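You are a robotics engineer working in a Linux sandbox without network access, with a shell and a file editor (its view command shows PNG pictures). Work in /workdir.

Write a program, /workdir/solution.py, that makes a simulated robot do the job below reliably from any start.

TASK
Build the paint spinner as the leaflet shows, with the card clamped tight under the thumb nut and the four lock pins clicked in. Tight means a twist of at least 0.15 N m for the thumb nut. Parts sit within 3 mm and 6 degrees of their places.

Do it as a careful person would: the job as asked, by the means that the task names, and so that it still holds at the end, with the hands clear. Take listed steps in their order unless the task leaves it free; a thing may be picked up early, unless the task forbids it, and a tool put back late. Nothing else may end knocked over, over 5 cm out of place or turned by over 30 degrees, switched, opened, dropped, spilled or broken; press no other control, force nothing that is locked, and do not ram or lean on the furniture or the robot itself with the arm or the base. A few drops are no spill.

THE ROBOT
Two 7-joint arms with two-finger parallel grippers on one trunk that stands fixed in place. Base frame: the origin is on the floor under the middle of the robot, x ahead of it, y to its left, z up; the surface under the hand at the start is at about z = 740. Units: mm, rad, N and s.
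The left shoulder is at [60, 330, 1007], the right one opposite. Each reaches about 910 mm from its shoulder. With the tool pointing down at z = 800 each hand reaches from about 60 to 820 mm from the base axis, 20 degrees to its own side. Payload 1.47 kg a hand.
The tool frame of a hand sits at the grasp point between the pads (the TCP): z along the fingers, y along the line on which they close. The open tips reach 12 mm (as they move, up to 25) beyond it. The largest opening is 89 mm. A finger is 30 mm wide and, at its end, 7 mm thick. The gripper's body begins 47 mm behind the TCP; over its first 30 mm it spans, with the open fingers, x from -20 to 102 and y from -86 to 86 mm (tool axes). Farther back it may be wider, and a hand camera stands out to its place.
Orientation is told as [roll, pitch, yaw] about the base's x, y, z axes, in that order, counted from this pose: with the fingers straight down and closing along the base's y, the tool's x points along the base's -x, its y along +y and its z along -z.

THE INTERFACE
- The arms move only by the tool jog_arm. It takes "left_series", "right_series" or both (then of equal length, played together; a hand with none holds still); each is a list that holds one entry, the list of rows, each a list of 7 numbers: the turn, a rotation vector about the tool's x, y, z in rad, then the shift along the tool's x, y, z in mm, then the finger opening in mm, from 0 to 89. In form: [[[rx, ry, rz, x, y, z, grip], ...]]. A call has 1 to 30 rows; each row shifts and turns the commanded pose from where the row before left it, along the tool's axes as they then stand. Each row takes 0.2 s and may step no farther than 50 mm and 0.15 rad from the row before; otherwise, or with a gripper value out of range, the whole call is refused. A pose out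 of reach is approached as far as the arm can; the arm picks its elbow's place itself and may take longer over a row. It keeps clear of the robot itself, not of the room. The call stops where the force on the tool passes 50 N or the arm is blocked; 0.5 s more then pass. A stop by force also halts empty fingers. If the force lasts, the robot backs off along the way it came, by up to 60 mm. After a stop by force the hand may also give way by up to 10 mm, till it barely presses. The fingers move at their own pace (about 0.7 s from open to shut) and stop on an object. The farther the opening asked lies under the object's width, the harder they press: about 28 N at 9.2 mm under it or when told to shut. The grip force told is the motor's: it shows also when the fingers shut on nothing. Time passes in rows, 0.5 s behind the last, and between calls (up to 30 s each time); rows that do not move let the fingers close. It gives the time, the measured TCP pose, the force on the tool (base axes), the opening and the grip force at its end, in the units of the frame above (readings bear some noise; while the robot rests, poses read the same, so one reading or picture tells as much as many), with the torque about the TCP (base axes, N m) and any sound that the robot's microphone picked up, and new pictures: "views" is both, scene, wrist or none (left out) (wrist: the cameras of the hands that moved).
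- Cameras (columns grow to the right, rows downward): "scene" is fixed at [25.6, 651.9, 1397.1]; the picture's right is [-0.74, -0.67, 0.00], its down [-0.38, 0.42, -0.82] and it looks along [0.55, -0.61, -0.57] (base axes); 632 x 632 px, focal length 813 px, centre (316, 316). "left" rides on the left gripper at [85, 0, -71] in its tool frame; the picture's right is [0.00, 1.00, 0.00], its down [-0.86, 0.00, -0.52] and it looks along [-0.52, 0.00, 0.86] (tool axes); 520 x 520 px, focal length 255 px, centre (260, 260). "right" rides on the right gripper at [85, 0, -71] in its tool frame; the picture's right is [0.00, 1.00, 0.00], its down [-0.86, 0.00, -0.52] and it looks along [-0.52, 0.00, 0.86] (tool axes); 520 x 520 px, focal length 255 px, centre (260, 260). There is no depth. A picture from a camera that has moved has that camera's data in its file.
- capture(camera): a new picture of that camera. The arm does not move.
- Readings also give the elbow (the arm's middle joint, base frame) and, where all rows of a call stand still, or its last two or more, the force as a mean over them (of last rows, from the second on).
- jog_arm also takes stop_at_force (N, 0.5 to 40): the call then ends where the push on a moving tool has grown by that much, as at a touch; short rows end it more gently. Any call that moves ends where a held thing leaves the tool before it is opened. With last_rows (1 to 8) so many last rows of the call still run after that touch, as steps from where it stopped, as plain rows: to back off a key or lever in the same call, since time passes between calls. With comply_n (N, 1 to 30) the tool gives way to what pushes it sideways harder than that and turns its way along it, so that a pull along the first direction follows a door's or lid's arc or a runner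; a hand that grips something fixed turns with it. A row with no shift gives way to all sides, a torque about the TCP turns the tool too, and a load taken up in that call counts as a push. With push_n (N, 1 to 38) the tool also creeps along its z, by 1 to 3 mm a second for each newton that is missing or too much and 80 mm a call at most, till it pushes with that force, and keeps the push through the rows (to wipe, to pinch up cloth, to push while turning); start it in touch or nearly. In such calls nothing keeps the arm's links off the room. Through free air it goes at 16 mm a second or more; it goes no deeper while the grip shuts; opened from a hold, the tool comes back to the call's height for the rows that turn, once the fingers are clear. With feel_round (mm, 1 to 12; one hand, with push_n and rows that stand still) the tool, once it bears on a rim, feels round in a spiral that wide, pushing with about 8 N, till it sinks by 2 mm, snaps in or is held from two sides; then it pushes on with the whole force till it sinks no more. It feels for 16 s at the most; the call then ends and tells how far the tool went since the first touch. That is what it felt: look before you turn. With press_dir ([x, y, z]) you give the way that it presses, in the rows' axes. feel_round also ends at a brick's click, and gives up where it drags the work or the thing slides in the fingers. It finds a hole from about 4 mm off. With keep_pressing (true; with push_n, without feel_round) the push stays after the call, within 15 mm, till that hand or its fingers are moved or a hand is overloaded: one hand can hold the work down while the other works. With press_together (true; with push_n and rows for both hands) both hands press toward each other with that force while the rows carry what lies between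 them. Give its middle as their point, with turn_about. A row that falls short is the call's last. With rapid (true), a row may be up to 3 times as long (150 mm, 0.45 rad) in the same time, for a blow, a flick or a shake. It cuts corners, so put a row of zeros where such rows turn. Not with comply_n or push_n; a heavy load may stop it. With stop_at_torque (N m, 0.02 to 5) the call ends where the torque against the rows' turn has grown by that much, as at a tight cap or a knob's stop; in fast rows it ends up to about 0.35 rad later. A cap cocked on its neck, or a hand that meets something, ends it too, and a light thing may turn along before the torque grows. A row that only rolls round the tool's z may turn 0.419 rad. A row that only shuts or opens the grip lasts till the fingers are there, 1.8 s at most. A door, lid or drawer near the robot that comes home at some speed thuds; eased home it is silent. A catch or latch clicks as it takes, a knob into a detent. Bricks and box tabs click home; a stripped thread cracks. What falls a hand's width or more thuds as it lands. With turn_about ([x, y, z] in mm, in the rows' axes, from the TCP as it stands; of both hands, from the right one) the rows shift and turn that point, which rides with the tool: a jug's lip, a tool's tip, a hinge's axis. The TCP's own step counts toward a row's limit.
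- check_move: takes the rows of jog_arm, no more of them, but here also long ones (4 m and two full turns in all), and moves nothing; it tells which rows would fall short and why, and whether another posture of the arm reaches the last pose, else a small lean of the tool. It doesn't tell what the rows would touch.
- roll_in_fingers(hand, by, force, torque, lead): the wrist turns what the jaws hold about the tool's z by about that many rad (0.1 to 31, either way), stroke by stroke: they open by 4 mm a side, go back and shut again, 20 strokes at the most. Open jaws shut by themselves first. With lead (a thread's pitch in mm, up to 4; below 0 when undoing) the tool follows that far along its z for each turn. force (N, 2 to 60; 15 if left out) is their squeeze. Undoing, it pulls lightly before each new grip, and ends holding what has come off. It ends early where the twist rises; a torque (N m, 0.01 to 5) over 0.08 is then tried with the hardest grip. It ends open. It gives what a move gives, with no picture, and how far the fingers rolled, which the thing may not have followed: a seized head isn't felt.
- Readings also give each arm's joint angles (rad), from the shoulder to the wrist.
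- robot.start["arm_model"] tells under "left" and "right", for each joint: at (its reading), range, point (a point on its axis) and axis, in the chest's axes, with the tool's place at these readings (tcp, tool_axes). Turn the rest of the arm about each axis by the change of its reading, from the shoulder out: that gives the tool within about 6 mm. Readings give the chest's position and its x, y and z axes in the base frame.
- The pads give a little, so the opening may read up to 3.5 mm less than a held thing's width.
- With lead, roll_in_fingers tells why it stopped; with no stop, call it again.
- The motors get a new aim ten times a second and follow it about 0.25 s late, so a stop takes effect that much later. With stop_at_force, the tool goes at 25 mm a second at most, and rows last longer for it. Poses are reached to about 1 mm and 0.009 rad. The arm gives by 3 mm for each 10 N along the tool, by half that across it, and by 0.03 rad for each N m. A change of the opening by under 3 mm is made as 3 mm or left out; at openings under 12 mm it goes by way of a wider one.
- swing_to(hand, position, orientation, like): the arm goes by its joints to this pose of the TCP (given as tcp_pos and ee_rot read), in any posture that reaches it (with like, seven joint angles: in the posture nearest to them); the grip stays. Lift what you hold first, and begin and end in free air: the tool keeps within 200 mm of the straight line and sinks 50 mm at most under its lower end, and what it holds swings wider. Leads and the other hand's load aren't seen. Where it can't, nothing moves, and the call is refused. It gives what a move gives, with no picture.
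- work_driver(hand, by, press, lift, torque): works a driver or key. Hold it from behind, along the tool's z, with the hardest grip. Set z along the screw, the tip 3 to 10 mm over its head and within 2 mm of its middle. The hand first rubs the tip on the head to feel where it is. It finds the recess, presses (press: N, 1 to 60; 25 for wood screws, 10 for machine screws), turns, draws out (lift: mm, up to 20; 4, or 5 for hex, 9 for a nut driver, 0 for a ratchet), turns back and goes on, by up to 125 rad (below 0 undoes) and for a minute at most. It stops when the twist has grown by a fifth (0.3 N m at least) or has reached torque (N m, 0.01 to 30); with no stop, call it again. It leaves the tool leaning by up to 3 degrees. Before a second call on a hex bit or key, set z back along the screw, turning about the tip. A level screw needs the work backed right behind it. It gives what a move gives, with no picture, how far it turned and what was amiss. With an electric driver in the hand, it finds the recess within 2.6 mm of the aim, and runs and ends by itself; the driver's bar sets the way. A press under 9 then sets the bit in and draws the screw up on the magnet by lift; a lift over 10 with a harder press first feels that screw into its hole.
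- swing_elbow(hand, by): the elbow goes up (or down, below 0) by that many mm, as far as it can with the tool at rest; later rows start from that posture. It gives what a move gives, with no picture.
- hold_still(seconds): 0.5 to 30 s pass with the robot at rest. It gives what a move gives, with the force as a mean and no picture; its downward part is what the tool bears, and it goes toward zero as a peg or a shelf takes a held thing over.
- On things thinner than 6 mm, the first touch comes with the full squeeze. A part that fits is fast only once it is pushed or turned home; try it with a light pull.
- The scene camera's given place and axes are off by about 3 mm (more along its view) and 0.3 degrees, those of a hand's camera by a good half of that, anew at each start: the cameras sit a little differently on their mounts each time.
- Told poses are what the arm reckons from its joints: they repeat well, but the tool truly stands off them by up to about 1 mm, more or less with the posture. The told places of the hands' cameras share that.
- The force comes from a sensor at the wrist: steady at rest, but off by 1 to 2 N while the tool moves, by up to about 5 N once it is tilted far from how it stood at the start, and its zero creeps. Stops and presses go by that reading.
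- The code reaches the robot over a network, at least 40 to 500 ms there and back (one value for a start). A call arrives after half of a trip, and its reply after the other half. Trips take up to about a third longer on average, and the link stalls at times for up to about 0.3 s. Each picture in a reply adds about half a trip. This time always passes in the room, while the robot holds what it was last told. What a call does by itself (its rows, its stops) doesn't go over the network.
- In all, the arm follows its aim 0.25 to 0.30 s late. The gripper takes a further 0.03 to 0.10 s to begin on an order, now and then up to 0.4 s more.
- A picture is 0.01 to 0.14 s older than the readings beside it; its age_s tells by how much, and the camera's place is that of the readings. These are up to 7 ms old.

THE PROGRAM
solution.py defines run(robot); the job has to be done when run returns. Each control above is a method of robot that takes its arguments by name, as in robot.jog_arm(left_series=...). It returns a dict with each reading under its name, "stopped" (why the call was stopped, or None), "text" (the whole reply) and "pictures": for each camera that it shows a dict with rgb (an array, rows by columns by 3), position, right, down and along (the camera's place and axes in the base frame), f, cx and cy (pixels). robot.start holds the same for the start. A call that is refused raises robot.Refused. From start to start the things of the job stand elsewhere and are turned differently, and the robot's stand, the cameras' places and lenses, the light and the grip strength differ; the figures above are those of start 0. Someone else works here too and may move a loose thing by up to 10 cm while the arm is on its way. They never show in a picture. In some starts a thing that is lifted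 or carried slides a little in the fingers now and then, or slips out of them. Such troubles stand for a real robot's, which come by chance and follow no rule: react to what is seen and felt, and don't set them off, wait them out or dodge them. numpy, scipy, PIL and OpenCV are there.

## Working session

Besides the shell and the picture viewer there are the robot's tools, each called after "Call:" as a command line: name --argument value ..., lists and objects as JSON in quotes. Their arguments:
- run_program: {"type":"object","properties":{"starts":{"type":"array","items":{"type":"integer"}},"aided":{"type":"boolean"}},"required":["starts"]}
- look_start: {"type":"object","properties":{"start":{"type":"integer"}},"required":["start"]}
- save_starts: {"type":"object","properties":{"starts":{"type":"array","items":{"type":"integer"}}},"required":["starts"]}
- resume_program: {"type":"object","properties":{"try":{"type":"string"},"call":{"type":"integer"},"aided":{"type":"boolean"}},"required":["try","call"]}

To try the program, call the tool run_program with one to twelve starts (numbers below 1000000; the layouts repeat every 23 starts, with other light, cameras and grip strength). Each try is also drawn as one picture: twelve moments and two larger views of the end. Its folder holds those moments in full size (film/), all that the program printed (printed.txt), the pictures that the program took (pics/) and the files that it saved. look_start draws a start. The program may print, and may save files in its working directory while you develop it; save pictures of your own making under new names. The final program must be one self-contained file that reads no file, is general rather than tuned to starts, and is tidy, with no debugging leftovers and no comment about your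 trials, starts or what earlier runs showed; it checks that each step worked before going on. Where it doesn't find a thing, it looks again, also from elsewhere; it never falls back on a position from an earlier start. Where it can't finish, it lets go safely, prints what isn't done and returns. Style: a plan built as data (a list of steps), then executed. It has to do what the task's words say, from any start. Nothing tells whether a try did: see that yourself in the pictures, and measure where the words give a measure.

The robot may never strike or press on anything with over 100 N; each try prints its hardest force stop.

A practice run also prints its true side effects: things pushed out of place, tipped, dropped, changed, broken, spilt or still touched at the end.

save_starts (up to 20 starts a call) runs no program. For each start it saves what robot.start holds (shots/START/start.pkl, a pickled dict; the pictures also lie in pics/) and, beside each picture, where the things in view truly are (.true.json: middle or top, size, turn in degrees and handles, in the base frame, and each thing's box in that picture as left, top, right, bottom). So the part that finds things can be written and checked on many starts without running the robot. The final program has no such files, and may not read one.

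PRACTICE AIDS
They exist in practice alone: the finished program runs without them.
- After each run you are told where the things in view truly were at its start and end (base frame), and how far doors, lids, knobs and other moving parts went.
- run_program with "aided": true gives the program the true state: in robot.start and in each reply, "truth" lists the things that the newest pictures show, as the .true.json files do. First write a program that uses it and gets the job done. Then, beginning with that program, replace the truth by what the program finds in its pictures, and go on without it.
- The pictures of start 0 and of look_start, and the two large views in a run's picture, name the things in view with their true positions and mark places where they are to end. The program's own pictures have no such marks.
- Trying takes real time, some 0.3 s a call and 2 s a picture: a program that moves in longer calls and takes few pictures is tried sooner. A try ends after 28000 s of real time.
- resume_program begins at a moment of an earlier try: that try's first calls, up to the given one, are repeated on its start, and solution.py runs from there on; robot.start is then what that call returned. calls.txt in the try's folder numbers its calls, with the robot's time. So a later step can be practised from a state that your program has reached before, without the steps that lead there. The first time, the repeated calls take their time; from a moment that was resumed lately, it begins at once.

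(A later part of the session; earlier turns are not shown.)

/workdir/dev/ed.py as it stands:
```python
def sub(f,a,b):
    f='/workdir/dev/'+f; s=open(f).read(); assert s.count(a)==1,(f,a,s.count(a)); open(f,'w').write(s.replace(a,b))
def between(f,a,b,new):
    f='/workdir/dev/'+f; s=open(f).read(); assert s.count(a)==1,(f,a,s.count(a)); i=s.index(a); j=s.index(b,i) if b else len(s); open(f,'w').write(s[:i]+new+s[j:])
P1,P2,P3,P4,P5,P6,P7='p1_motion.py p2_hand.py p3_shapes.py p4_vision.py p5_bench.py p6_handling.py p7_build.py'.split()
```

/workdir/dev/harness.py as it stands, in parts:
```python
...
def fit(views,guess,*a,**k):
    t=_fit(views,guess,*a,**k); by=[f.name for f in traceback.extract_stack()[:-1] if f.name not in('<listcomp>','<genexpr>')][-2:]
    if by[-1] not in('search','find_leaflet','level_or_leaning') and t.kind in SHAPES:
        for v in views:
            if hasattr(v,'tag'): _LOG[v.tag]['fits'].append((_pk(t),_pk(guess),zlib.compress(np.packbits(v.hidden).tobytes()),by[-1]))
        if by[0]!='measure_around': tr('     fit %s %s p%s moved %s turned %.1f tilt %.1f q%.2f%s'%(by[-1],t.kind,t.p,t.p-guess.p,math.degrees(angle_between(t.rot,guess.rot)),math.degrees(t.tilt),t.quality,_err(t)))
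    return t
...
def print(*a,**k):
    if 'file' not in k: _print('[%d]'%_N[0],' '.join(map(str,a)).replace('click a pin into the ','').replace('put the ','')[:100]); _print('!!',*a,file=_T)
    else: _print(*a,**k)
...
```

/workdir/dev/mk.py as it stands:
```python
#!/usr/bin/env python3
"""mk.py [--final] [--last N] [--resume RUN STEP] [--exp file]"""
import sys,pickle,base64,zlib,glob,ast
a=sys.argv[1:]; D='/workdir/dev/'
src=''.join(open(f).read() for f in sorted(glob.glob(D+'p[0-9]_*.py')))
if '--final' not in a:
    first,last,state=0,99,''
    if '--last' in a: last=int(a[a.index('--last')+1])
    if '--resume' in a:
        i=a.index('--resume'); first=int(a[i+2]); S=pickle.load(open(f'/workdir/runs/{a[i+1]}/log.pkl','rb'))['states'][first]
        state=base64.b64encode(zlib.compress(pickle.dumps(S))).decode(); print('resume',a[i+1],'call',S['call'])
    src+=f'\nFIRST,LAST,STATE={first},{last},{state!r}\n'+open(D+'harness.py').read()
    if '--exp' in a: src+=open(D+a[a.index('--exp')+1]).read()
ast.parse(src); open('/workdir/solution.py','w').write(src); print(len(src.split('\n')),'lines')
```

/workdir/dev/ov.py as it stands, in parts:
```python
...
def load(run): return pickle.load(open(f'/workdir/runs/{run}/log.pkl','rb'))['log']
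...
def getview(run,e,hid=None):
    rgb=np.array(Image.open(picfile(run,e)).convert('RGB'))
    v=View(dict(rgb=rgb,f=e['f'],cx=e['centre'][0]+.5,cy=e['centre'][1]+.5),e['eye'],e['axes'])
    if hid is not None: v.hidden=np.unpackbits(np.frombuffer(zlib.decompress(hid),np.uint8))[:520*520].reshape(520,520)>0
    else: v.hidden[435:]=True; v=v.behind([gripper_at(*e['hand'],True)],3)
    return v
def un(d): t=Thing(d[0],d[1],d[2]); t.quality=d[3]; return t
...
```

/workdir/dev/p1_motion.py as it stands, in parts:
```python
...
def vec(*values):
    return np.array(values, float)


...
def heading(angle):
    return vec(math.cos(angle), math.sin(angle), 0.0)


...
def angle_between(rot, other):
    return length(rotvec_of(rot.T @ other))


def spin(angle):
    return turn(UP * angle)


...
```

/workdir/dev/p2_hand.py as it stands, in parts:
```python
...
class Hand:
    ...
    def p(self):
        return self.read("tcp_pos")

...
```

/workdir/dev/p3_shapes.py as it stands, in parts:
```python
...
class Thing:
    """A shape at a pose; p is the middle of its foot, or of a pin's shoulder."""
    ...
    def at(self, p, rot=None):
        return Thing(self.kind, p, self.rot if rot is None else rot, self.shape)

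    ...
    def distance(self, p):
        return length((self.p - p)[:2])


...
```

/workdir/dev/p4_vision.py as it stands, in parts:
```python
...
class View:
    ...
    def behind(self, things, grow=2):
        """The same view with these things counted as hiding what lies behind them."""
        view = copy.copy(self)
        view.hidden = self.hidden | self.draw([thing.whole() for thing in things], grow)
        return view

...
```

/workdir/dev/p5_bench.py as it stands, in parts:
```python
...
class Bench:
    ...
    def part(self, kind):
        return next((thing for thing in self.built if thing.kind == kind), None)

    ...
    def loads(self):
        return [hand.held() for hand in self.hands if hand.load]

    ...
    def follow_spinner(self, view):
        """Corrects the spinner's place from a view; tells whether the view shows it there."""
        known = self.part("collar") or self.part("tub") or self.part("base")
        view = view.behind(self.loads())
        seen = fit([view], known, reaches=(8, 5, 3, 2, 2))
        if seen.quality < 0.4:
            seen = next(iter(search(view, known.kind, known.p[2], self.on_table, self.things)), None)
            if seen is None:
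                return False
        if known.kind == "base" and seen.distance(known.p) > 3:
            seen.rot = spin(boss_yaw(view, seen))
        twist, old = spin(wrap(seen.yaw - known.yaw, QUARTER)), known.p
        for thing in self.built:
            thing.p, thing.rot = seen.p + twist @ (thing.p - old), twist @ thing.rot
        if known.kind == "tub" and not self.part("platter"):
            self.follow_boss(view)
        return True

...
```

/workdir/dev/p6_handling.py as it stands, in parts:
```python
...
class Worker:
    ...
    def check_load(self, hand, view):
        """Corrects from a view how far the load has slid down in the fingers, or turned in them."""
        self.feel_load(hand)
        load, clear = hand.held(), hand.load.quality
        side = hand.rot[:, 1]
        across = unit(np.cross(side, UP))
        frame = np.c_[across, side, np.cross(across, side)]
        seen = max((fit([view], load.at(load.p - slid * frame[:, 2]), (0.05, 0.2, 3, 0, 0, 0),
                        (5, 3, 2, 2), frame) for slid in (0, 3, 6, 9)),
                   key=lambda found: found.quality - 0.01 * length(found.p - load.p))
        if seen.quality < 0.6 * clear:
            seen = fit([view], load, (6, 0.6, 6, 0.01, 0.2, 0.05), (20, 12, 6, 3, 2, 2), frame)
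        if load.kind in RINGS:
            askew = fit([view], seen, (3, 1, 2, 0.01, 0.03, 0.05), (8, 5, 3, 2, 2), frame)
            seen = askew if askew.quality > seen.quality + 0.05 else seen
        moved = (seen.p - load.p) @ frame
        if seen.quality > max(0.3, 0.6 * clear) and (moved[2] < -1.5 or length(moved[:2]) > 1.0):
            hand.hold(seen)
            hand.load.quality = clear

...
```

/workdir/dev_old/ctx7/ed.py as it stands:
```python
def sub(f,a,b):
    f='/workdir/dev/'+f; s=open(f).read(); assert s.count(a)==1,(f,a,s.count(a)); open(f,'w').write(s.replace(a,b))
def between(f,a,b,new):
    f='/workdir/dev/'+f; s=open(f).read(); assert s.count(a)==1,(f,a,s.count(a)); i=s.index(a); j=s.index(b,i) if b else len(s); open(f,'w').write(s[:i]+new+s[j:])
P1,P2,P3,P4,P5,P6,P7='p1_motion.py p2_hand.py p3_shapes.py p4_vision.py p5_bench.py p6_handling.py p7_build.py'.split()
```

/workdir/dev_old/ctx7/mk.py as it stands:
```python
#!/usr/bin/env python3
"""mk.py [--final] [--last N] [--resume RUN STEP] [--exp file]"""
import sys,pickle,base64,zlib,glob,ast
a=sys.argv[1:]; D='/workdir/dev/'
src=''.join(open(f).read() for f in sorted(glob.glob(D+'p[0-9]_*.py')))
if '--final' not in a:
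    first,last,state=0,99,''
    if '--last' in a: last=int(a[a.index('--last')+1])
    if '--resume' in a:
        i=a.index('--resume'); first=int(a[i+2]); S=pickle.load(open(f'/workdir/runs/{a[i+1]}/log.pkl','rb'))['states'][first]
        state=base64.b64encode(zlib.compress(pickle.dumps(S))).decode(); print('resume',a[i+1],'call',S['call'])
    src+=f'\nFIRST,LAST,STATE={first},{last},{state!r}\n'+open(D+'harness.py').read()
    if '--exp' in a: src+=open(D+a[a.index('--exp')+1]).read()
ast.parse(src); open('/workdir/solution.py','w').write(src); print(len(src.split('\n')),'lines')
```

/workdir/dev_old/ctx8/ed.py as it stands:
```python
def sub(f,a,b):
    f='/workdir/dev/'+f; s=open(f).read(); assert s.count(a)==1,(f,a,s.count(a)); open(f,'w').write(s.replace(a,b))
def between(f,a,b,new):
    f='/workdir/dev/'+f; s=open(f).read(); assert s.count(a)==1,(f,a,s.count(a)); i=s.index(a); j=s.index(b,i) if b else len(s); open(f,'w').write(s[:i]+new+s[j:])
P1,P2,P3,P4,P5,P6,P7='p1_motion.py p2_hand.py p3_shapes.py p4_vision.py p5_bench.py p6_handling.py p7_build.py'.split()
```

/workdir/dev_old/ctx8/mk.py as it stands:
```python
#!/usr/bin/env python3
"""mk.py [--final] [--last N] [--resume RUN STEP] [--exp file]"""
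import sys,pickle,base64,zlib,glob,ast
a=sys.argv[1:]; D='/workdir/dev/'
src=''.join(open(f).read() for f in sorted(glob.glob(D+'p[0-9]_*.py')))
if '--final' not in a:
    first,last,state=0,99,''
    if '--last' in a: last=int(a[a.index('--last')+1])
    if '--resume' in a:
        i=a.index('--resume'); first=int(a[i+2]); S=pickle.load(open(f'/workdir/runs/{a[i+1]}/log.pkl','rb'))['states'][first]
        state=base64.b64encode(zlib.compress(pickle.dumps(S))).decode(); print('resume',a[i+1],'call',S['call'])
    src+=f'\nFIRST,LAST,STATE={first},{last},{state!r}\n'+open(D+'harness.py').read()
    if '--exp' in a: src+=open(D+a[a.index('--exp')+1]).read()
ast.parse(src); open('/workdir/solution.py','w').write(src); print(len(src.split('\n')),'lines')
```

```bash
cd /workdir; cat dev/p7_build.py
```

```text
# ---------------------------------------------------------------- building the spinner

SITE_RADIUS = 105.0
THREAD_LEAD, NUT_DOWN = 1.75, 62.2
STROKE = 5.4
LOOSE, TIGHT_ENOUGH, TIGHT = 0.07, 0.175, 0.2
OFF_WALL = 8.0
HARDEST_PUSH = 44.0
HAND_OVER = vec(490, 0, 915)
LUGS = {"far left": rad(45), "far right": rad(-45), "near left": rad(135), "near right": rad(-135)}
PIN_PROBES = [np.zeros(3), *(1.8 * heading(rad(angle)) for angle in (90, 0, -90, 180))]
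OPPOSITE = dict(zip(LUGS, reversed(LUGS)))


def card_grasps(hands, card):
    """Flat grasps with one finger under the card's edge where it stands out from its rest."""
    part, dip, stances = PARTS["card"], rad(34), []
    for hand, toward, sign in itertools.product(hands, COMPASS, (1, -1)):
        rot, way = flat_axes(toward, dip, sign), heading(toward)
        edge = card.p - 51.5 * way - UP
        p = (edge + rot[:, 2] * (15.5 - tip_reach(part.opening)) +
             (math.sin(dip) * way + math.cos(dip) * UP) * part.opening / 2)
        stances.append(Stance(hand, p, rot, part.opening, 15 * hand.outward * way[1], -22 * way))
    return stances


def brake_stances(hands, card):
    """Flat poses in which a shut fingertip bears on the card near its edge."""
    dip, stances = rad(16), []
    for hand, toward, sign in itertools.product(hands, COMPASS, (1, -1)):
        rot, way = flat_axes(toward, dip, sign), heading(toward)
        p = (card.p + 1.2 * UP - 44.5 * way - rot[:, 2] * tip_reach(0) +
             (math.sin(dip) * way + math.cos(dip) * UP) * 6.5)
        if hand.outward * way[1] < -0.5:
            stances.append(Stance(hand, p, rot, 0, 15 * hand.outward * way[1], 12 * UP - 30 * way))
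    return stances


class Builder(Worker):
    """The steps of the job."""

    def __init__(self, robot):
        super().__init__(robot)
        self.site = None

    def seat_of(self, kind, turned=0.0):
        """A part where it belongs on the spinner."""
        tub = self.bench.part("tub") or self.bench.part("base")
        middle = tub if kind == "collar" else self.bench.part("base")
        return Thing(kind, vec(*middle.p[:2], TABLE + PARTS[kind].seat), spin(tub.yaw + turned))

    def watch_spinner(self, hand):
        """Looks at the spinner, and at the load if there is one."""
        other = hand.other
        view = hand.look().behind([gripper_at(other.p, other.rot, other.opening)], grow=4)
        if hand.load:
            self.check_load(hand, view)
        if not self.bench.follow_spinner(view):
            raise Trouble("the spinner is not to be seen")
        return view

    def confirm(self, view, goal):
        """Checks that a view shows a part at its goal, and counts it to the spinner."""
        seen = fit([view], goal, (3, 3, 2, 0.03, 0.03, 0.05), (8, 5, 3, 2, 2))
        if seen.quality < 0.35:
            raise Trouble(f"the {goal.kind} is not to be seen on the spinner")
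        sideways, upward = seen.distance(goal.p), abs(seen.p[2] - goal.p[2])
        if (sideways > 3 or upward > max(4, 0.35 * PARTS[goal.kind].entry) or seen.tilt > rad(4)
                or goal.kind == "collar" and abs(wrap(seen.yaw - goal.yaw)) > rad(1.8)):
            self.bench.things.append(seen)
            raise Trouble(f"the {goal.kind} does not sit right")
        level = fit([view], goal.at(vec(*seen.p[:2], goal.p[2])), reaches=(3, 2, 2))
        self.bench.built.append(level)

    # ---- getting ready

    def survey(self):
        for hand in self.hands:
            hand.move(*outlook(hand, *OUTLOOKS[0]))
        views = []
        for hand in self.hands:
            hand.align_camera([outlook(hand, 640, y, 1020, 28) for y in (340, 260)])
            for place in OUTLOOKS[::-1]:
                hand.move(*outlook(hand, *place))
                views.append(hand.look())
        self.bench.low, self.bench.high = table_extent(views)
        leaflet = find_leaflet(views, self.bench.on_table)
        if leaflet is None:
            raise Trouble("the leaflet is not to be seen")
        self.bench.things = [leaflet]
        self.bench.review(views)
        for kind in ("pin holder", "card", "base"):
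            self.find(kind)

    def site_cost(self, p):
        """How awkward it is to build at a place; None if the spinner can't stand there."""
        stretch = max(hand.chain.stretch(p + vec(lug, lug * hand.outward, 100), FINGERS_DOWN)
                      for hand in self.hands for lug in (0, 63))
        edge = p[0] - self.bench.low[0]
        if stretch > FULL_STRETCH or edge < 66:
            return None
        cost = strain(stretch) + 0.1 * abs(p[1]) + 0.6 * max(0.0, 100 - edge)
        for thing in self.bench.things:
            gap = distance_to(thing, p)
            if thing.kind in MOVABLE:
                cost += 20 * (gap < SITE_RADIUS and thing.kind != "base")
            elif thing.kind in ("card", "leaflet"):
                lugs_gap = min(distance_to(thing, p + HOLE_RADIUS * heading(a)) for a in LUGS.values())
                if gap < 78 or lugs_gap < 20:
                    return None
                cost += max(0.0, 100 - gap)
            elif gap < 64:
                return None
            else:
                cost += 0.5 * max(0.0, 72 - gap)
        return cost

    def best_site(self):
        """The place for the spinner that both hands reach and that needs least clearing."""
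        places = [vec(x, y, TABLE) for x in range(440, 700, 5) for y in range(-260, 261, 10)]
        sites = [(cost, p) for p in places if (cost := self.site_cost(p)) is not None]
        if not sites:
            raise Trouble("there is no room to build")
        return min(sites, key=lambda site: site[0])[1]

    def choose_site(self):
        """Settles on a site after a closer look at what stands round it."""
        site = self.best_site()
        hand = self.hands[int(site[1] < 0)]
        self.park(hand.other)
        self.travel(hand, site + vec(-110, 0, 150), tool_axes(0.0))
        self.bench.measure_around(hand.look(), Thing("base", site))
        self.site = self.best_site()

    def is_in_the_way(self, thing, site, margin):
        """Whether a thing lies on the site, or where the spinner will keep the hands from it."""
        gap, height = distance_to(thing, site), min(90.0, PARTS[thing.kind].seat + 35)
        if not margin < gap < 260:
            return gap <= margin
        spinner = Thing("spinner", site, shape=Shape("dark", [prism(circle(margin - 18), 0, height)]))
        fixed, stances = self.bench.fixed(), grasps(self.hands, thing)
        return (not choose(stances, self.bench.relief([spinner, *fixed]), stretch=EASY_STRETCH)
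                and choose(stances, self.bench.relief(fixed)) is not None)

    def clear_site(self, but):
        base = self.bench.part("base")
        site, margin = (base.p, SITE_RADIUS - 12) if base else (self.site, SITE_RADIUS)
        self.keep_free = [Thing("site", site, shape=Shape("dark", [prism(circle(135), 0, 90)]))]
        for thing in sorted(self.bench.things, key=lambda thing: -thing.shape.whole.top):
            if (thing.kind in MOVABLE and thing.kind != but and thing in self.bench.things
                    and self.is_in_the_way(thing, site, margin)):
                self.set_aside(thing)

    # ---- the parts, bottom up

    def place_base(self):
        self.clear_site(but="base")
        hand = self.take(self.find("base"))
        stances = placings(hand, "base", self.site, step=QUARTER)
        base = self.set_down(hand, choose(stances, self.bench.relief()))
        self.sight(hand, base)
        if base.distance(self.site) > 8:
            raise Trouble("the base is not on its place")
        self.bench.things.remove(base)
        self.bench.built.append(base)

    def seat(self, kind):
        """Puts a part that is held from above on the spinner."""
        if kind == "tub":
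            self.clear_site(but="tub")
        hand = self.take_for(self.find(kind), grasps if kind in RINGS else upright_grasps, self.hands)
        part, goal = PARTS[kind], self.seat_of(kind)
        stance = choose(placings(hand, kind, goal.p, goal.yaw, step=goal.shape.period or rad(15), lift=60),
                        self.bench.relief(self.bench.things))
        if not stance:
            raise Trouble(f"the {hand.side} hand can't bring the {kind} to the spinner")
        turned = stance.goal.yaw - goal.yaw
        aside = 2 * level_part(stance.goal.p - stance.p) if goal.shape.period else np.zeros(3)
        self.travel(hand, stance.p + aside + (part.entry + 45) * UP, stance.rot)
        self.watch_spinner(hand)
        p, rot = hand.pose_for(self.seat_of(kind, turned))
        self.travel(hand, p + (part.entry + 45) * UP, rot)
        hand.move(p + (part.entry + 8) * UP, pace=15.0)
        self.check_load(hand, hand.look())
        self.lower_in(hand, self.seat_of(kind, turned), part.entry, min(3.5, part.entry / 2))
        self.let_go(hand, 45 * UP)
        view = hand.look() if goal.shape.period else self.watch_spinner(hand)
        self.confirm(view, self.seat_of(kind, turned))

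    def take_card(self, hand):
        card = self.find("card")
        self.inspect(hand, card)
        stance = self.make_way(card_grasps([hand], card), but=[card, *self.bench.of("card rest")])
        hand.grip = stance.opening
        self.travel(hand, stance.p + stance.way_in + 12 * UP, stance.rot)
        hand.move(stance.p + stance.way_in, pace=4.0, stop_at_force=4.0)
        hand.settle(stance.p + stance.way_in, stance.rot)
        seen = fit([hand.look()], card, (30, 30, 2, 0, 0, 0), (12, 6, 3, 2))
        if seen.quality < 0.3 or seen.distance(card.p) > 10:
            raise Trouble("the card is not where it was")
        for raised in (0.0, 0.5, 1.0):
            hand.move(stance.p + raised * UP, pace=3.0, stop_at_force=3.0)
            if length(hand.p - stance.p) < 7:
                break
        else:
            hand.move(stance.p + stance.way_in, pace=3.0)
            raise Trouble("the fingers met something at the card")
        hand.set_grip(0)
        start, rot = hand.aim, hand.aim_rot
        level = unit(np.cross(rot[:, 2], UP))
        hand.play([(start + 28 * t * UP, turn(level * rad(16) * t) @ rot) for t in np.linspace(0.1, 1, 10)])
        hand.shift(50 * UP)
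        hand.move(hand.aim + 12 * UP + 25 * level_part(rot[:, 2]), turn(level * rad(8)) @ hand.aim_rot)
        hand.load, hand.load_width = card_in_fingers(rot), 0.0
        self.bench.things.remove(card)

    def place_card(self):
        """One hand threads the card on the stud while the other's camera guides it."""
        hand = next((hand for hand in self.hands if hand.load), None)
        if hand is None:
            card = self.find("card")
            hand = self.make_way(card_grasps(self.hands, card), but=[card, *self.bench.of("card rest")]).hand
            self.take_card(hand)
        viewer, goal = hand.other, self.seat_of("card")
        stances = []
        for toward, sign in itertools.product(COMPASS, (1, -1)):
            rot = flat_axes(toward, rad(10), sign)
            if rot[2] @ hand.load.rot[:, 2] > 0 and hand.outward * math.sin(toward) < -0.5:
                stances.append(Stance(hand, goal.p - rot @ hand.load.p, rot, 13,
                                      15 * hand.outward * math.sin(toward), 40 * UP))
        stance = self.make_way(stances, but=self.bench.built)
        way = unit(level_part(stance.rot[:, 2]))
        rot = tool_axes(azimuth_of(-way), rad(25))
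        self.park(viewer)
        self.travel(hand, stance.p - 110 * way + 45 * UP, stance.rot)
        viewer.grip = 0.0
        self.travel(viewer, vec(*goal.p[:2], TABLE + 240) + 45 * way - rot @ viewer.mount, rot)
        view = self.watch_spinner(viewer)
        platter = fit([view.behind([hand.held()])], self.bench.part("platter"))
        goal.p[:2] = platter.p[:2]
        hand.move(goal.p - stance.rot @ hand.load.p + 45 * UP)
        for _ in range(2):
            hand.settle(goal.p - stance.rot @ hand.load.p + 26 * UP, stance.rot)
            view = viewer.look().behind([gripper_at(hand.p, hand.rot, 0)], grow=5)
            seen = fit([view], hand.held(), (6, 6, 3, 0.05, 0.05, 0.05), (16, 8, 4, 2, 2))
            if seen.quality < 0.4:
                hand.load = None
                raise Trouble("the card is not in the fingers")
            hand.hold(seen)
        self.lower_in(hand, goal.at(goal.p + 6 * UP, stance.rot @ hand.load.rot), 13.0, 8.0, force=2.0)
        hand.shift(4 * UP, pace=2.0)
        self.let_go(hand, -30 * way, pace=2.5)
        hand.shift(-20 * way + 40 * UP)
        self.confirm(viewer.look(), goal)

    def watch_nut(self, hand):
        """Measures the nut on the stud, and gives it."""
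        view, nut = self.watch_spinner(hand), self.bench.part("nut")
        height = fit([view], nut, (0.3, 0.3, 8, 0, 0, 0), (12, 6, 3, 2)).p[2]
        height = next((end for end in (TABLE + NUT_DOWN, TABLE + PARTS["nut"].seat)
                       if abs(end - height) < 3.5), height)
        seen = fit([view], nut.at(vec(*nut.p[:2], height)), reaches=(4, 2, 2))
        if seen.quality < 0.35:
            raise Trouble("the nut is not to be seen on the stud")
        nut.p = seen.p
        return nut

    def tighten_nut(self):
        """One hand keeps the platter from spinning while the other screws the nut down."""
        brake = self.make_way(brake_stances(self.hands, self.bench.part("card")), but=self.bench.built)
        holder, turner = brake.hand, brake.hand.other
        self.park(turner)
        holder.grip, turner.grip = 0.0, 40.0
        self.travel(holder, brake.p + brake.way_in, brake.rot)
        self.travel(turner, self.bench.part("nut").p + 60 * UP, tool_axes(0.0))
        card = self.bench.part("card")
        brake.p = brake.p - card.p
        nut = self.watch_nut(turner)
        brake.p = brake.p + card.p
        holder.move(brake.p + brake.way_in)
        holder.move(brake.p + 5 * UP, pace=6.0, stop_at_force=4.0)
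        twist = 0.0
        for push in (9.0, 11.0, 13.0, 15.0):
            if twist < LOOSE:
                self.run_down(turner, brake, nut)
            if twist < TIGHT:
                twist = max(twist, self.pull_tight(turner, brake, nut, push))
        holder.shift(brake.way_in)
        turner.shift(45 * UP)
        if self.watch_nut(turner).p[2] > TABLE + NUT_DOWN or twist < TIGHT_ENOUGH:
            raise Trouble("the nut is not tight")

    @staticmethod
    def grip_nut(turner, brake):
        """Takes hold of the nut, then sets the brake lightly on the card."""
        if abs(turner.set_grip(0) - PARTS["nut"].width) > 2.5:
            raise Trouble("the fingers missed the nut")
        brake.hand.shift(-10 * UP, pace=1.0, stop_at_force=2.0)

    def run_down(self, turner, brake, nut):
        """Turns the nut stroke by stroke till it bears on the card."""
        sense = np.sign(turner.chain.axes[6] @ turner.chain.tool[:, 2])
        turner.roll(-sense * turner.joints[6] - STROKE / 2)
        home = turner.aim_rot
        for _ in range(16):
            turner.settle(nut.p + (3 + tip_reach(32)) * UP, home, within=0.5)
            self.grip_nut(turner, brake)
            brake.hand.shift(-2 * UP)
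            sink = min(THREAD_LEAD * STROKE / (2 * math.pi), nut.p[2] - TABLE - NUT_DOWN)
            stopped = turner.roll(STROKE, sink, stop_at_torque=0.08)
            turned = rotvec_of(home.T @ turner.rot)[2] % (2 * math.pi) if stopped else STROKE
            nut.p[2] -= sink * turned / STROKE
            brake.hand.move(brake.p + 5 * UP)
            turner.set_grip(40)
            turner.roll(-turned)
            if stopped:
                return

    def pull_tight(self, turner, brake, nut, push):
        """Turns the nut on in small steps against a firm brake; gives the twist that it reached."""
        sense = np.sign(turner.chain.axes[6] @ turner.chain.tool[:, 2])
        across = wrap(azimuth_of(turner.aim_rot[:, 1]) - azimuth_of(brake.rot[:, 2]) - 0.25, math.pi)
        turner.roll(wrap(across + sense * turner.joints[6], math.pi) - sense * turner.joints[6])
        middle = nut.p + (3 + tip_reach(32)) * UP
        turner.settle(middle, turner.aim_rot)
        turner.rest(1.0)
        slack = turner.read("wrist_torque")[2]
        self.grip_nut(turner, brake)
        turner.shift(-3 * UP)
        brake.hand.press(push)
        twists = [0.0]
        while len(twists) < (14 if max(twists) > LOOSE else 7) and min(twists[-2:]) < TIGHT:
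            turner.roll(0.08 if twists[-1] < 0.11 else 0.05)
            turner.rest()
            twists.append(turner.read("wrist_torque")[2] - slack)
        brake.hand.shift(18 * UP)
        brake.hand.take_over()
        brake.hand.move(brake.p + 5 * UP)
        turner.settle(middle, turner.aim_rot)
        turner.set_grip(40)
        return max(map(min, twists, twists[1:]))

    # ---- the lock pins

    def hole(self, lug):
        """A lug's hole, and the tool axes with which fingers fit beside the collar's wall there."""
        collar = self.bench.part("collar")
        azimuth = LUGS[lug] + wrap(collar.yaw, QUARTER)
        spared = np.clip(np.clip(azimuth, -2.05, 2.05) - azimuth, -0.3, 0.3)
        return (vec(*collar.p[:2], TABLE + PARTS["pin"].seat) + HOLE_RADIUS * heading(azimuth),
                tool_axes(azimuth + spared))

    def pin_in(self, lug):
        hole = self.hole(lug)[0]
        return next((thing for thing in self.bench.built
                     if thing.kind == "pin" and thing.distance(hole) < 10), None)

    def fetch_pin(self, hand):
        """Takes a pin by its shank, first bringing one into the hand's reach if need be."""
        self.find("pin")
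        for ways, hands in ((shank_grasps, [hand]), (grasps, self.hands)):
            stances = {stance: pin for pin in self.bench.of("pin") for stance in ways(hands, pin)}
            stance = choose(stances, self.bench.relief(self.bench.fixed()))
            if stance:
                return self.take_for(stances[stance], shank_grasps, [hand])
        pin = self.find("pin")
        self.inspect(self.hands[int(pin.p[1] < 0)], pin)
        raise Trouble("no hand can get at a pin")

    def meeting_place(self, axes):
        """Where hands with these tool axes can meet: over a free patch of the table if there is one."""
        pin, collar, relief = self.bench.loads()[0], self.bench.part("collar"), self.bench.relief()

        def cost(p, room):
            crosses = min(map(collar.distance, np.linspace(pin.p, p, 10))) < 85
            return max(0.0, 70 - room) + 0.15 * pin.distance(p) + 60 * crosses

        places = [(vec(x, y, HAND_OVER[2] - 50), room)
                  for (x, y), room in self.bench.free_spots(0.0, self.keep_free)
                  if abs(y) < 250 and 440 < x < 640]
        for p, _ in sorted(places, key=lambda place: cost(*place)):
            stances = [Stance(hand, p - 20 * rot[:, 2], rot, 26, way_in=vec(-70, 0, 0) - 35 * rot[:, 2])
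                       for hand, rot in axes.items()]
            if all(choose([stance], relief, stretch=0.92) for stance in stances):
                return p
        return HAND_OVER

    def pass_pin(self, giver):
        """Hands a pin over, so that the other hand holds it by its head, shank ahead."""
        taker, outward = giver.other, giver.outward * QUARTER
        axes = {giver: tool_axes(np.sign(giver.load.rot[0, 0]) * outward, rad(45), -outward),
                taker: tool_axes(0.0, rad(45), outward)}
        self.travel(giver, self.meeting_place(axes) - axes[giver] @ giver.load.p, axes[giver])
        self.check_load(giver, giver.look())
        pin = giver.held()

        def pose(back=0.0, aside=0.0):
            rot = turn_between(axes[taker][:, 2], pin.rot[:, 0]) @ axes[taker]
            return pin.p + rot @ vec(OFF_WALL - aside, 0, -2.3 - tip_reach(13) - back), rot

        taker.grip = 26.0
        self.travel(taker, *pose(35, 70))
        views = [taker.look()]
        taker.move(*pose(25))
        views.append(taker.look())
        pin = fit(views, pin, (4, 4, 4, 0.03, 0.03, 0.03), (12, 6, 3, 2, 2))
        if pin.quality < 0.35:
            raise Trouble("the pin is not to be seen in the other hand")
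        taker.move(*pose(12), pace=8.0)
        if taker.move(*pose(), pace=3.0, stop_at_force=4.0):
            raise Trouble("the fingers met something at the pin")
        taker.settle(*pose())
        if abs(taker.set_grip(0) - 13) > 2.5:
            taker.set_grip(26)
            taker.move(*pose(35))
            raise Trouble("the fingers missed the pin's head")
        self.let_go(giver)
        self.note_load(taker, pin)
        self.park(giver)

    def touch_lug(self, hand, lug):
        """Sets shut fingertips on a lug, or on the pin in it, ready to push."""
        hole, rot = self.hole(lug)
        offset = OFF_WALL * rot[:, 0] + tip_reach(0) * UP
        hand.grip = 22.0
        if not hand.is_at(hole + offset + 40 * UP, rot, within=15):
            self.travel(hand, hole + offset + 40 * UP, rot)
        view, pin = self.watch_spinner(hand), self.pin_in(lug)
        top = self.hole(lug)[0]
        if pin:
            seen = fit([view], pin, (1, 1, 2, 0.02, 0.02, 0), (8, 5, 3, 2, 2))
            if seen.quality < 0.3:
                self.bench.built.remove(pin)
                raise Trouble(f"the {lug} pin is not in its hole")
            top = vec(*top[:2], pin.p[2] + PIN_HEAD)
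        hand.set_grip(0)
        hand.settle(top + offset + 3 * UP, rot)
        push = Push(hand)
        if not hand.shift(-8 * UP, pace=0.5, stop_at_force=1.5):
            raise Trouble(f"the fingers missed the {lug} lug")
        return push

    def bear_down(self, push, brace, force, lowest):
        """Pushes till a force, a height or a snap, the brace keeping the tub from tipping.

        Gives how far the hand sank under load.
        """
        loaded = []
        for _ in range(28):
            now = push.force[2]
            if now > 2.5:
                loaded.append(push.hand.p[2])
            if now > force:
                break
            reply = self.rig.move_together({push.hand: push.aim_for(now + (4 if 1 < now < 38 else 2.5)),
                                            brace.hand: brace.aim_for(0.5 * now + 2.5)})
            if "snap" in reply["text"] or push.hand.p[2] < lowest:
                return PIN_SHANK
            if reply["stopped"]:
                break
        return loaded[0] - push.hand.p[2] if loaded else 0.0

    def ease_off(self, *pushes):
        self.rig.move_together({push.hand: (push.hand.p, push.rot) for push in pushes})

    def stand_pin(self, hand, lug):
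        """Starts the pin that a hand holds in a lug's hole; gives the brace on the opposite lug."""
        def pose():
            hole, rot = self.hole(lug)
            axes = rot @ hand.load.rot
            return hand.pose_for(Thing("pin", hole, turn_between(axes[:, 0], -UP) @ axes))

        p, rot = pose()
        self.travel(hand, p + 55 * UP, rot)
        brace = self.touch_lug(hand.other, OPPOSITE[lug])
        self.watch_spinner(hand)
        hand.move(pose()[0] + 20 * UP, pace=12.0)
        view = self.watch_spinner(hand)
        p, rot = pose()
        aside = self.bench.mismatch(view, self.hole(lug)[0])
        hand.settle(p + unit(aside) * min(0.6 * length(aside), 0.7) + (PIN_SHANK + 2) * UP, rot, within=0.5)
        push, lowest = Push(hand), p[2] + 2.5
        for spot in [push.spot, *(p + aside + rot @ offset for offset in PIN_PROBES)]:
            push.slide_to(spot)
            sunk = self.bear_down(push, brace, 15.5, lowest)
            if 1.6 < sunk < PIN_SHANK:
                sunk += self.bear_down(push, brace, 19.0, lowest)
            self.ease_off(push, brace)
            self.feel_load(hand)
            if sunk > 2.7 and hand.p[2] < p[2] + PIN_SHANK - 3.0:
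                self.bench.built.append(self.let_go(hand, 30 * UP))
                return brace
        for each in self.hands:
            each.shift(40 * UP)
        raise Trouble("the pin does not go in")

    def lock(self, lug):
        """Puts a pin in a lug and presses it till it clicks."""
        hand, snaps = self.hands[SIDES.index(lug.split()[1])], self.rig.snaps
        if self.pin_in(lug):
            brace = self.touch_lug(hand.other, OPPOSITE[lug])
        else:
            if not hand.load:
                self.pass_pin(self.fetch_pin(hand.other))
            brace = self.stand_pin(hand, lug)
        push = self.touch_lug(hand, lug)
        pin, home = self.pin_in(lug), self.hole(lug)[0][2]
        force = HARDEST_PUSH if self.rig.snaps == snaps else 8.0
        self.bear_down(push, brace, force, home + PIN_HEAD + tip_reach(0) - 1.5)
        self.ease_off(push, brace)
        pin.p[2] = max(home, hand.p[2] - tip_reach(0) - PIN_HEAD)
        for each in self.hands:
            each.shift(40 * UP)
        if pin.p[2] > home + 2.7:
            raise Trouble("the pin has not clicked in")

    # ---- after troubles, and at the end

    def recover(self):
        """Frees the hands after a step went wrong; what can't be put down as it lay stays in them."""
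        self.in_the_works, fallen = [], []
        for hand in self.hands:
            hand.take_over()
            if hand.has_lost_load:
                fallen.append((hand, hand.held().p))
                hand.load = None
            if not hand.load and hand.opening > hand.grip + 2:
                hand.set_grip(min(hand.opening + 10, WIDE_OPEN))
        for hand, p in fallen:
            self.park(hand.other)
            self.look_over(hand, p)
        for hand in self.hands:
            if hand.load and hand.load.rot[2, 2] < -0.5:
                self.park(hand.other)
                self.put_aside(hand)
            if hand.twisted and not hand.load and self.site is not None:
                self.park(hand)
        if not self.bench.loads():
            for thing in self.upset():
                self.lay_down(self.take(thing, steep_grasps))

    def give_up(self):
        """Puts down what the hands hold and takes them away, as far as that works."""
        with reported():
            self.recover()
        for hand in self.hands:
            if hand.load:
                with reported():
                    self.lay_down(hand)
        with reported():
            self.withdraw()

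    def withdraw(self):
        for hand in self.hands:
            self.park(hand)
        for hand in self.hands:
            self.travel(hand, *outlook(hand, 430, 160, 1020, 0))


def card_in_fingers(rot):
    """The card in the tool frame after a flat grasp with these tool axes."""
    up = vec(0, np.sign(rot[2, 1]), 0)
    return Thing("card", vec(0, 0, 60) - 0.6 * up, turn_between(UP, up))


# ---------------------------------------------------------------- the plan

Step = namedtuple("Step", "name action arguments")
PLAN = [
    Step("look over the table", Builder.survey, ()),
    Step("choose a place to build", Builder.choose_site, ()),
    Step("stand the base there", Builder.place_base, ()),
    Step("put the drip tub on the boss", Builder.seat, ("tub",)),
    Step("put the bearing on the spindle", Builder.seat, ("bearing",)),
    Step("put the platter on the bearing", Builder.seat, ("platter",)),
    Step("put the card on the stud", Builder.place_card, ()),
    Step("put the thumb nut on the stud", Builder.seat, ("nut",)),
    Step("tighten the thumb nut", Builder.tighten_nut, ()),
    Step("put the splash collar on the tub", Builder.seat, ("collar",)),
    *(Step(f"click a pin into the {lug} lug", Builder.lock, (lug,)) for lug in LUGS),
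    Step("take the hands away", Builder.withdraw, ()),
]
ATTEMPTS = 8


def carry_out(builder, step):
    """Does a step, trying again after troubles; tells whether it worked."""
    for _ in range(ATTEMPTS):
        with reported(f"{step.name}: "):
            builder.recover()
            step.action(builder, *step.arguments)
            return True
    return False


def run(robot):
    builder = Builder(robot)
    for index, step in enumerate(PLAN):
        if not carry_out(builder, step):
            builder.give_up()
            print("Not done:", "; ".join(step.name for step in PLAN[index:]))
            return
    print("The paint spinner is built.")
```

```bash
cd /workdir; ls runs | tail -14; grep -n -i "trouble\|not to be\|STEP\|: the" runs/052_*83*/trace.txt | head -40; cat dev/ov.py | head -60
```

```text
051_start6
051_start8
052_start74
052_start75
052_start76
052_start77
052_start78
052_start79
052_start80
052_start81
052_start82
052_start83
052_start84
052_start85
1:== STEP 0 look over the table (call 0)
35:== STEP 1 choose a place to build (call 26)
43:== STEP 2 stand the base there (call 32)
96:== STEP 3 put the drip tub on the boss (call 72)
134:== STEP 4 put the bearing on the spindle (call 96)
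174:== STEP 5 put the platter on the bearing (call 122)
214:== STEP 6 put the card on the stud (call 148)
256:== STEP 7 put the thumb nut on the stud (call 185)
304:== STEP 8 tighten the thumb nut (call 218)
370:   282 471s r tighten_nut>run_down>roll p[645.7   1.2 830.1] w31.6 F[ 1.1 -0.6  0.4] T[ 0.07 -0.01 -0.04] q[ 0.7  0.9 -0.4  1.2  0.3  1.1  2.5] stopped in row 21 (right hand): the torque grew by the amount asked; the commanded pose is now the measured one
407:!! tighten the thumb nut: the spinner is not to be seen
413:!! tighten the thumb nut: the spinner is not to be seen
419:!! tighten the thumb nut: the spinner is not to be seen
425:!! tighten the thumb nut: the spinner is not to be seen
431:!! tighten the thumb nut: the spinner is not to be seen
437:!! tighten the thumb nut: the spinner is not to be seen
443:!! tighten the thumb nut: the spinner is not to be seen
449:!! tighten the thumb nut: the spinner is not to be seen
#!/usr/bin/env python3
"""ov.py RUN cols size look[:fit|:full] ...  -> tmp/a.png"""
import sys,zlib,glob; sys.path.insert(0,'/workdir/dev')
from ds import *
from mont import mont
from PIL import Image
ns=src('p1_motion','p3_shapes','p4_vision'); globals().update(ns)
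def load(run): return pickle.load(open(f'/workdir/runs/{run}/log.pkl','rb'))['log']
def picfile(run,e):
    fs=sorted(glob.glob(f'/workdir/runs/{run}/pics/*_{e["side"]}.png'),key=lambda f:int(f.split('/')[-1].split('_')[0]))
    L=[l for l in load(run) if l['side']==e['side']]
    k=[l['call'] for l in L].index(e['call'])
    return fs[len(fs)-len(L)+k]
def getview(run,e,hid=None):
    rgb=np.array(Image.open(picfile(run,e)).convert('RGB'))
    v=View(dict(rgb=rgb,f=e['f'],cx=e['centre'][0]+.5,cy=e['centre'][1]+.5),e['eye'],e['axes'])
    if hid is not None: v.hidden=np.unpackbits(np.frombuffer(zlib.decompress(hid),np.uint8))[:520*520].reshape(520,520)>0
    else: v.hidden[435:]=True; v=v.behind([gripper_at(*e['hand'],True)],3)
    return v
def un(d): t=Thing(d[0],d[1],d[2]); t.quality=d[3]; return t
if __name__=='__main__':
    run=sys.argv[1]; cols,size=int(sys.argv[2]),int(sys.argv[3]); ims=[];lab=[]
    for a in sys.argv[4:]:
        if '/' in a: run,a=a.split('/')
        L=load(run); k,_,f=a.partition(':'); e=L[int(k)]
        if f=='full' or not e['fits']:
            ims.append(cv2.resize(getview(run,e).rgb.astype(np.uint8),(size,size),interpolation=cv2.INTER_AREA)); lab.append(a); continue
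        for t,g,hid,by in ([e['fits'][int(f)]] if f else e['fits']):
            ims.append(overlay(ns,getview(run,e,hid),[un(t)],size,pad=25)); lab.append(f'{k} {by} {t[0]} {t[3]:.2f}')
    mont(ims,'/workdir/tmp/a.png',cols,labels=lab)
```

```bash
cd /workdir/dev; cat > _e.py <<'EOF'
from ed import *
sub(P5,'''        view = view.behind(self.loads())
        seen = fit([view], known, reaches=(8, 5, 3, 2, 2))
        if seen.quality < 0.4:
            seen = next(''','''        view = view.behind(self.loads())
        covers = [self.part("platter")] if known.kind == "tub" and self.part("platter") else []
        seen = fit([view.behind(covers, grow=4)], known, reaches=(8, 5, 3, 2, 2))
        unmoved = seen.distance(known.p) < 3 and angle_between(seen.rot, known.rot) < 0.05
        if seen.quality < (0.22 if unmoved else 0.4):
            seen = next(''')
sub(P6,'''        if seen.quality < 0.6 * clear:
            seen = fit([view], load, (6''','''        if seen.quality < 0.6 * clear and load.shape.radius > 20:
            seen = fit([view], load, (6''')
EOF
python3 _e.py
cat > t_fs.py <<'EOF'
import sys,glob; sys.path.insert(0,'/workdir/dev')
from ov import *
np.set_printoptions(precision=2,suppress=True,linewidth=200)
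R=[];W=[]
rng=np.random.default_rng(0)
for d in sorted(glob.glob('/workdir/runs/052_*')):
    run=d.split('/')[-1]
    for k,e in enumerate(load(run)):
        for t,g,hid,by in e['fits']:
            if by!='follow_spinner' or g[0]=='collar' and k%4: continue
            v=getview(run,e,hid); g=un(g)
            T={x['name']:x for x in e['truth']}
            pl='spinner platter' in T and 795<T['spinner platter']['centre'][2]<803 and np.hypot(*(np.array(T['spinner platter']['centre'][:2])-t[1][:2]))<3
            def go(g):
                v2=v.behind([Thing('platter',vec(*g.p[:2],784))],grow=4) if pl and g.kind=='tub' else v
                s=fit([v2],g,reaches=(8,5,3,2,2)); um=s.distance(g.p)<3 and angle_between(s.rot,g.rot)<.05
                return s,um
            s,um=go(g); R.append((s.quality,um,s.distance(g.p),angle_between(s.rot,g.rot)))
            for _ in range(3):
                o=heading(rng.uniform(0,6.28))*rng.uniform(10,100); w,um=go(g.at(g.p+o,spin(rng.uniform(-.3,.3))@g.rot))
                if w.distance(s.p)>3: W.append((w.quality,um,np.linalg.norm(o)))
R=np.array(R); W=np.array(W); print(len(R)); print(np.percentile(R,[0,1,5,50,95,100],axis=0))
print(len(W),'wrong accepted old',(W[:,0]>=.4).sum(),'new',((W[:,0]>=.22)&(W[:,0]<.4)&(W[:,1]>0)).sum()); print(W[(W[:,0]>=.4)|(W[:,0]>.15)&(W[:,1]>0)])
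EOF
time python3 t_fs.py
```

```text
176
[[0.33 1.   0.04 0.  ]
 [0.34 1.   0.07 0.  ]
 [0.49 1.   0.09 0.  ]
 [0.75 1.   0.43 0.  ]
 [0.92 1.   1.44 0.01]
 [0.99 1.   2.58 0.02]]
491 wrong accepted old 0 new 0
[]
real	0m20.421s
user	0m20.149s
sys	0m0.179s
```

```bash
cd /workdir; python3 dev/mk.py; wc -l solution.py
```

```text
2376 lines
2375 solution.py
```

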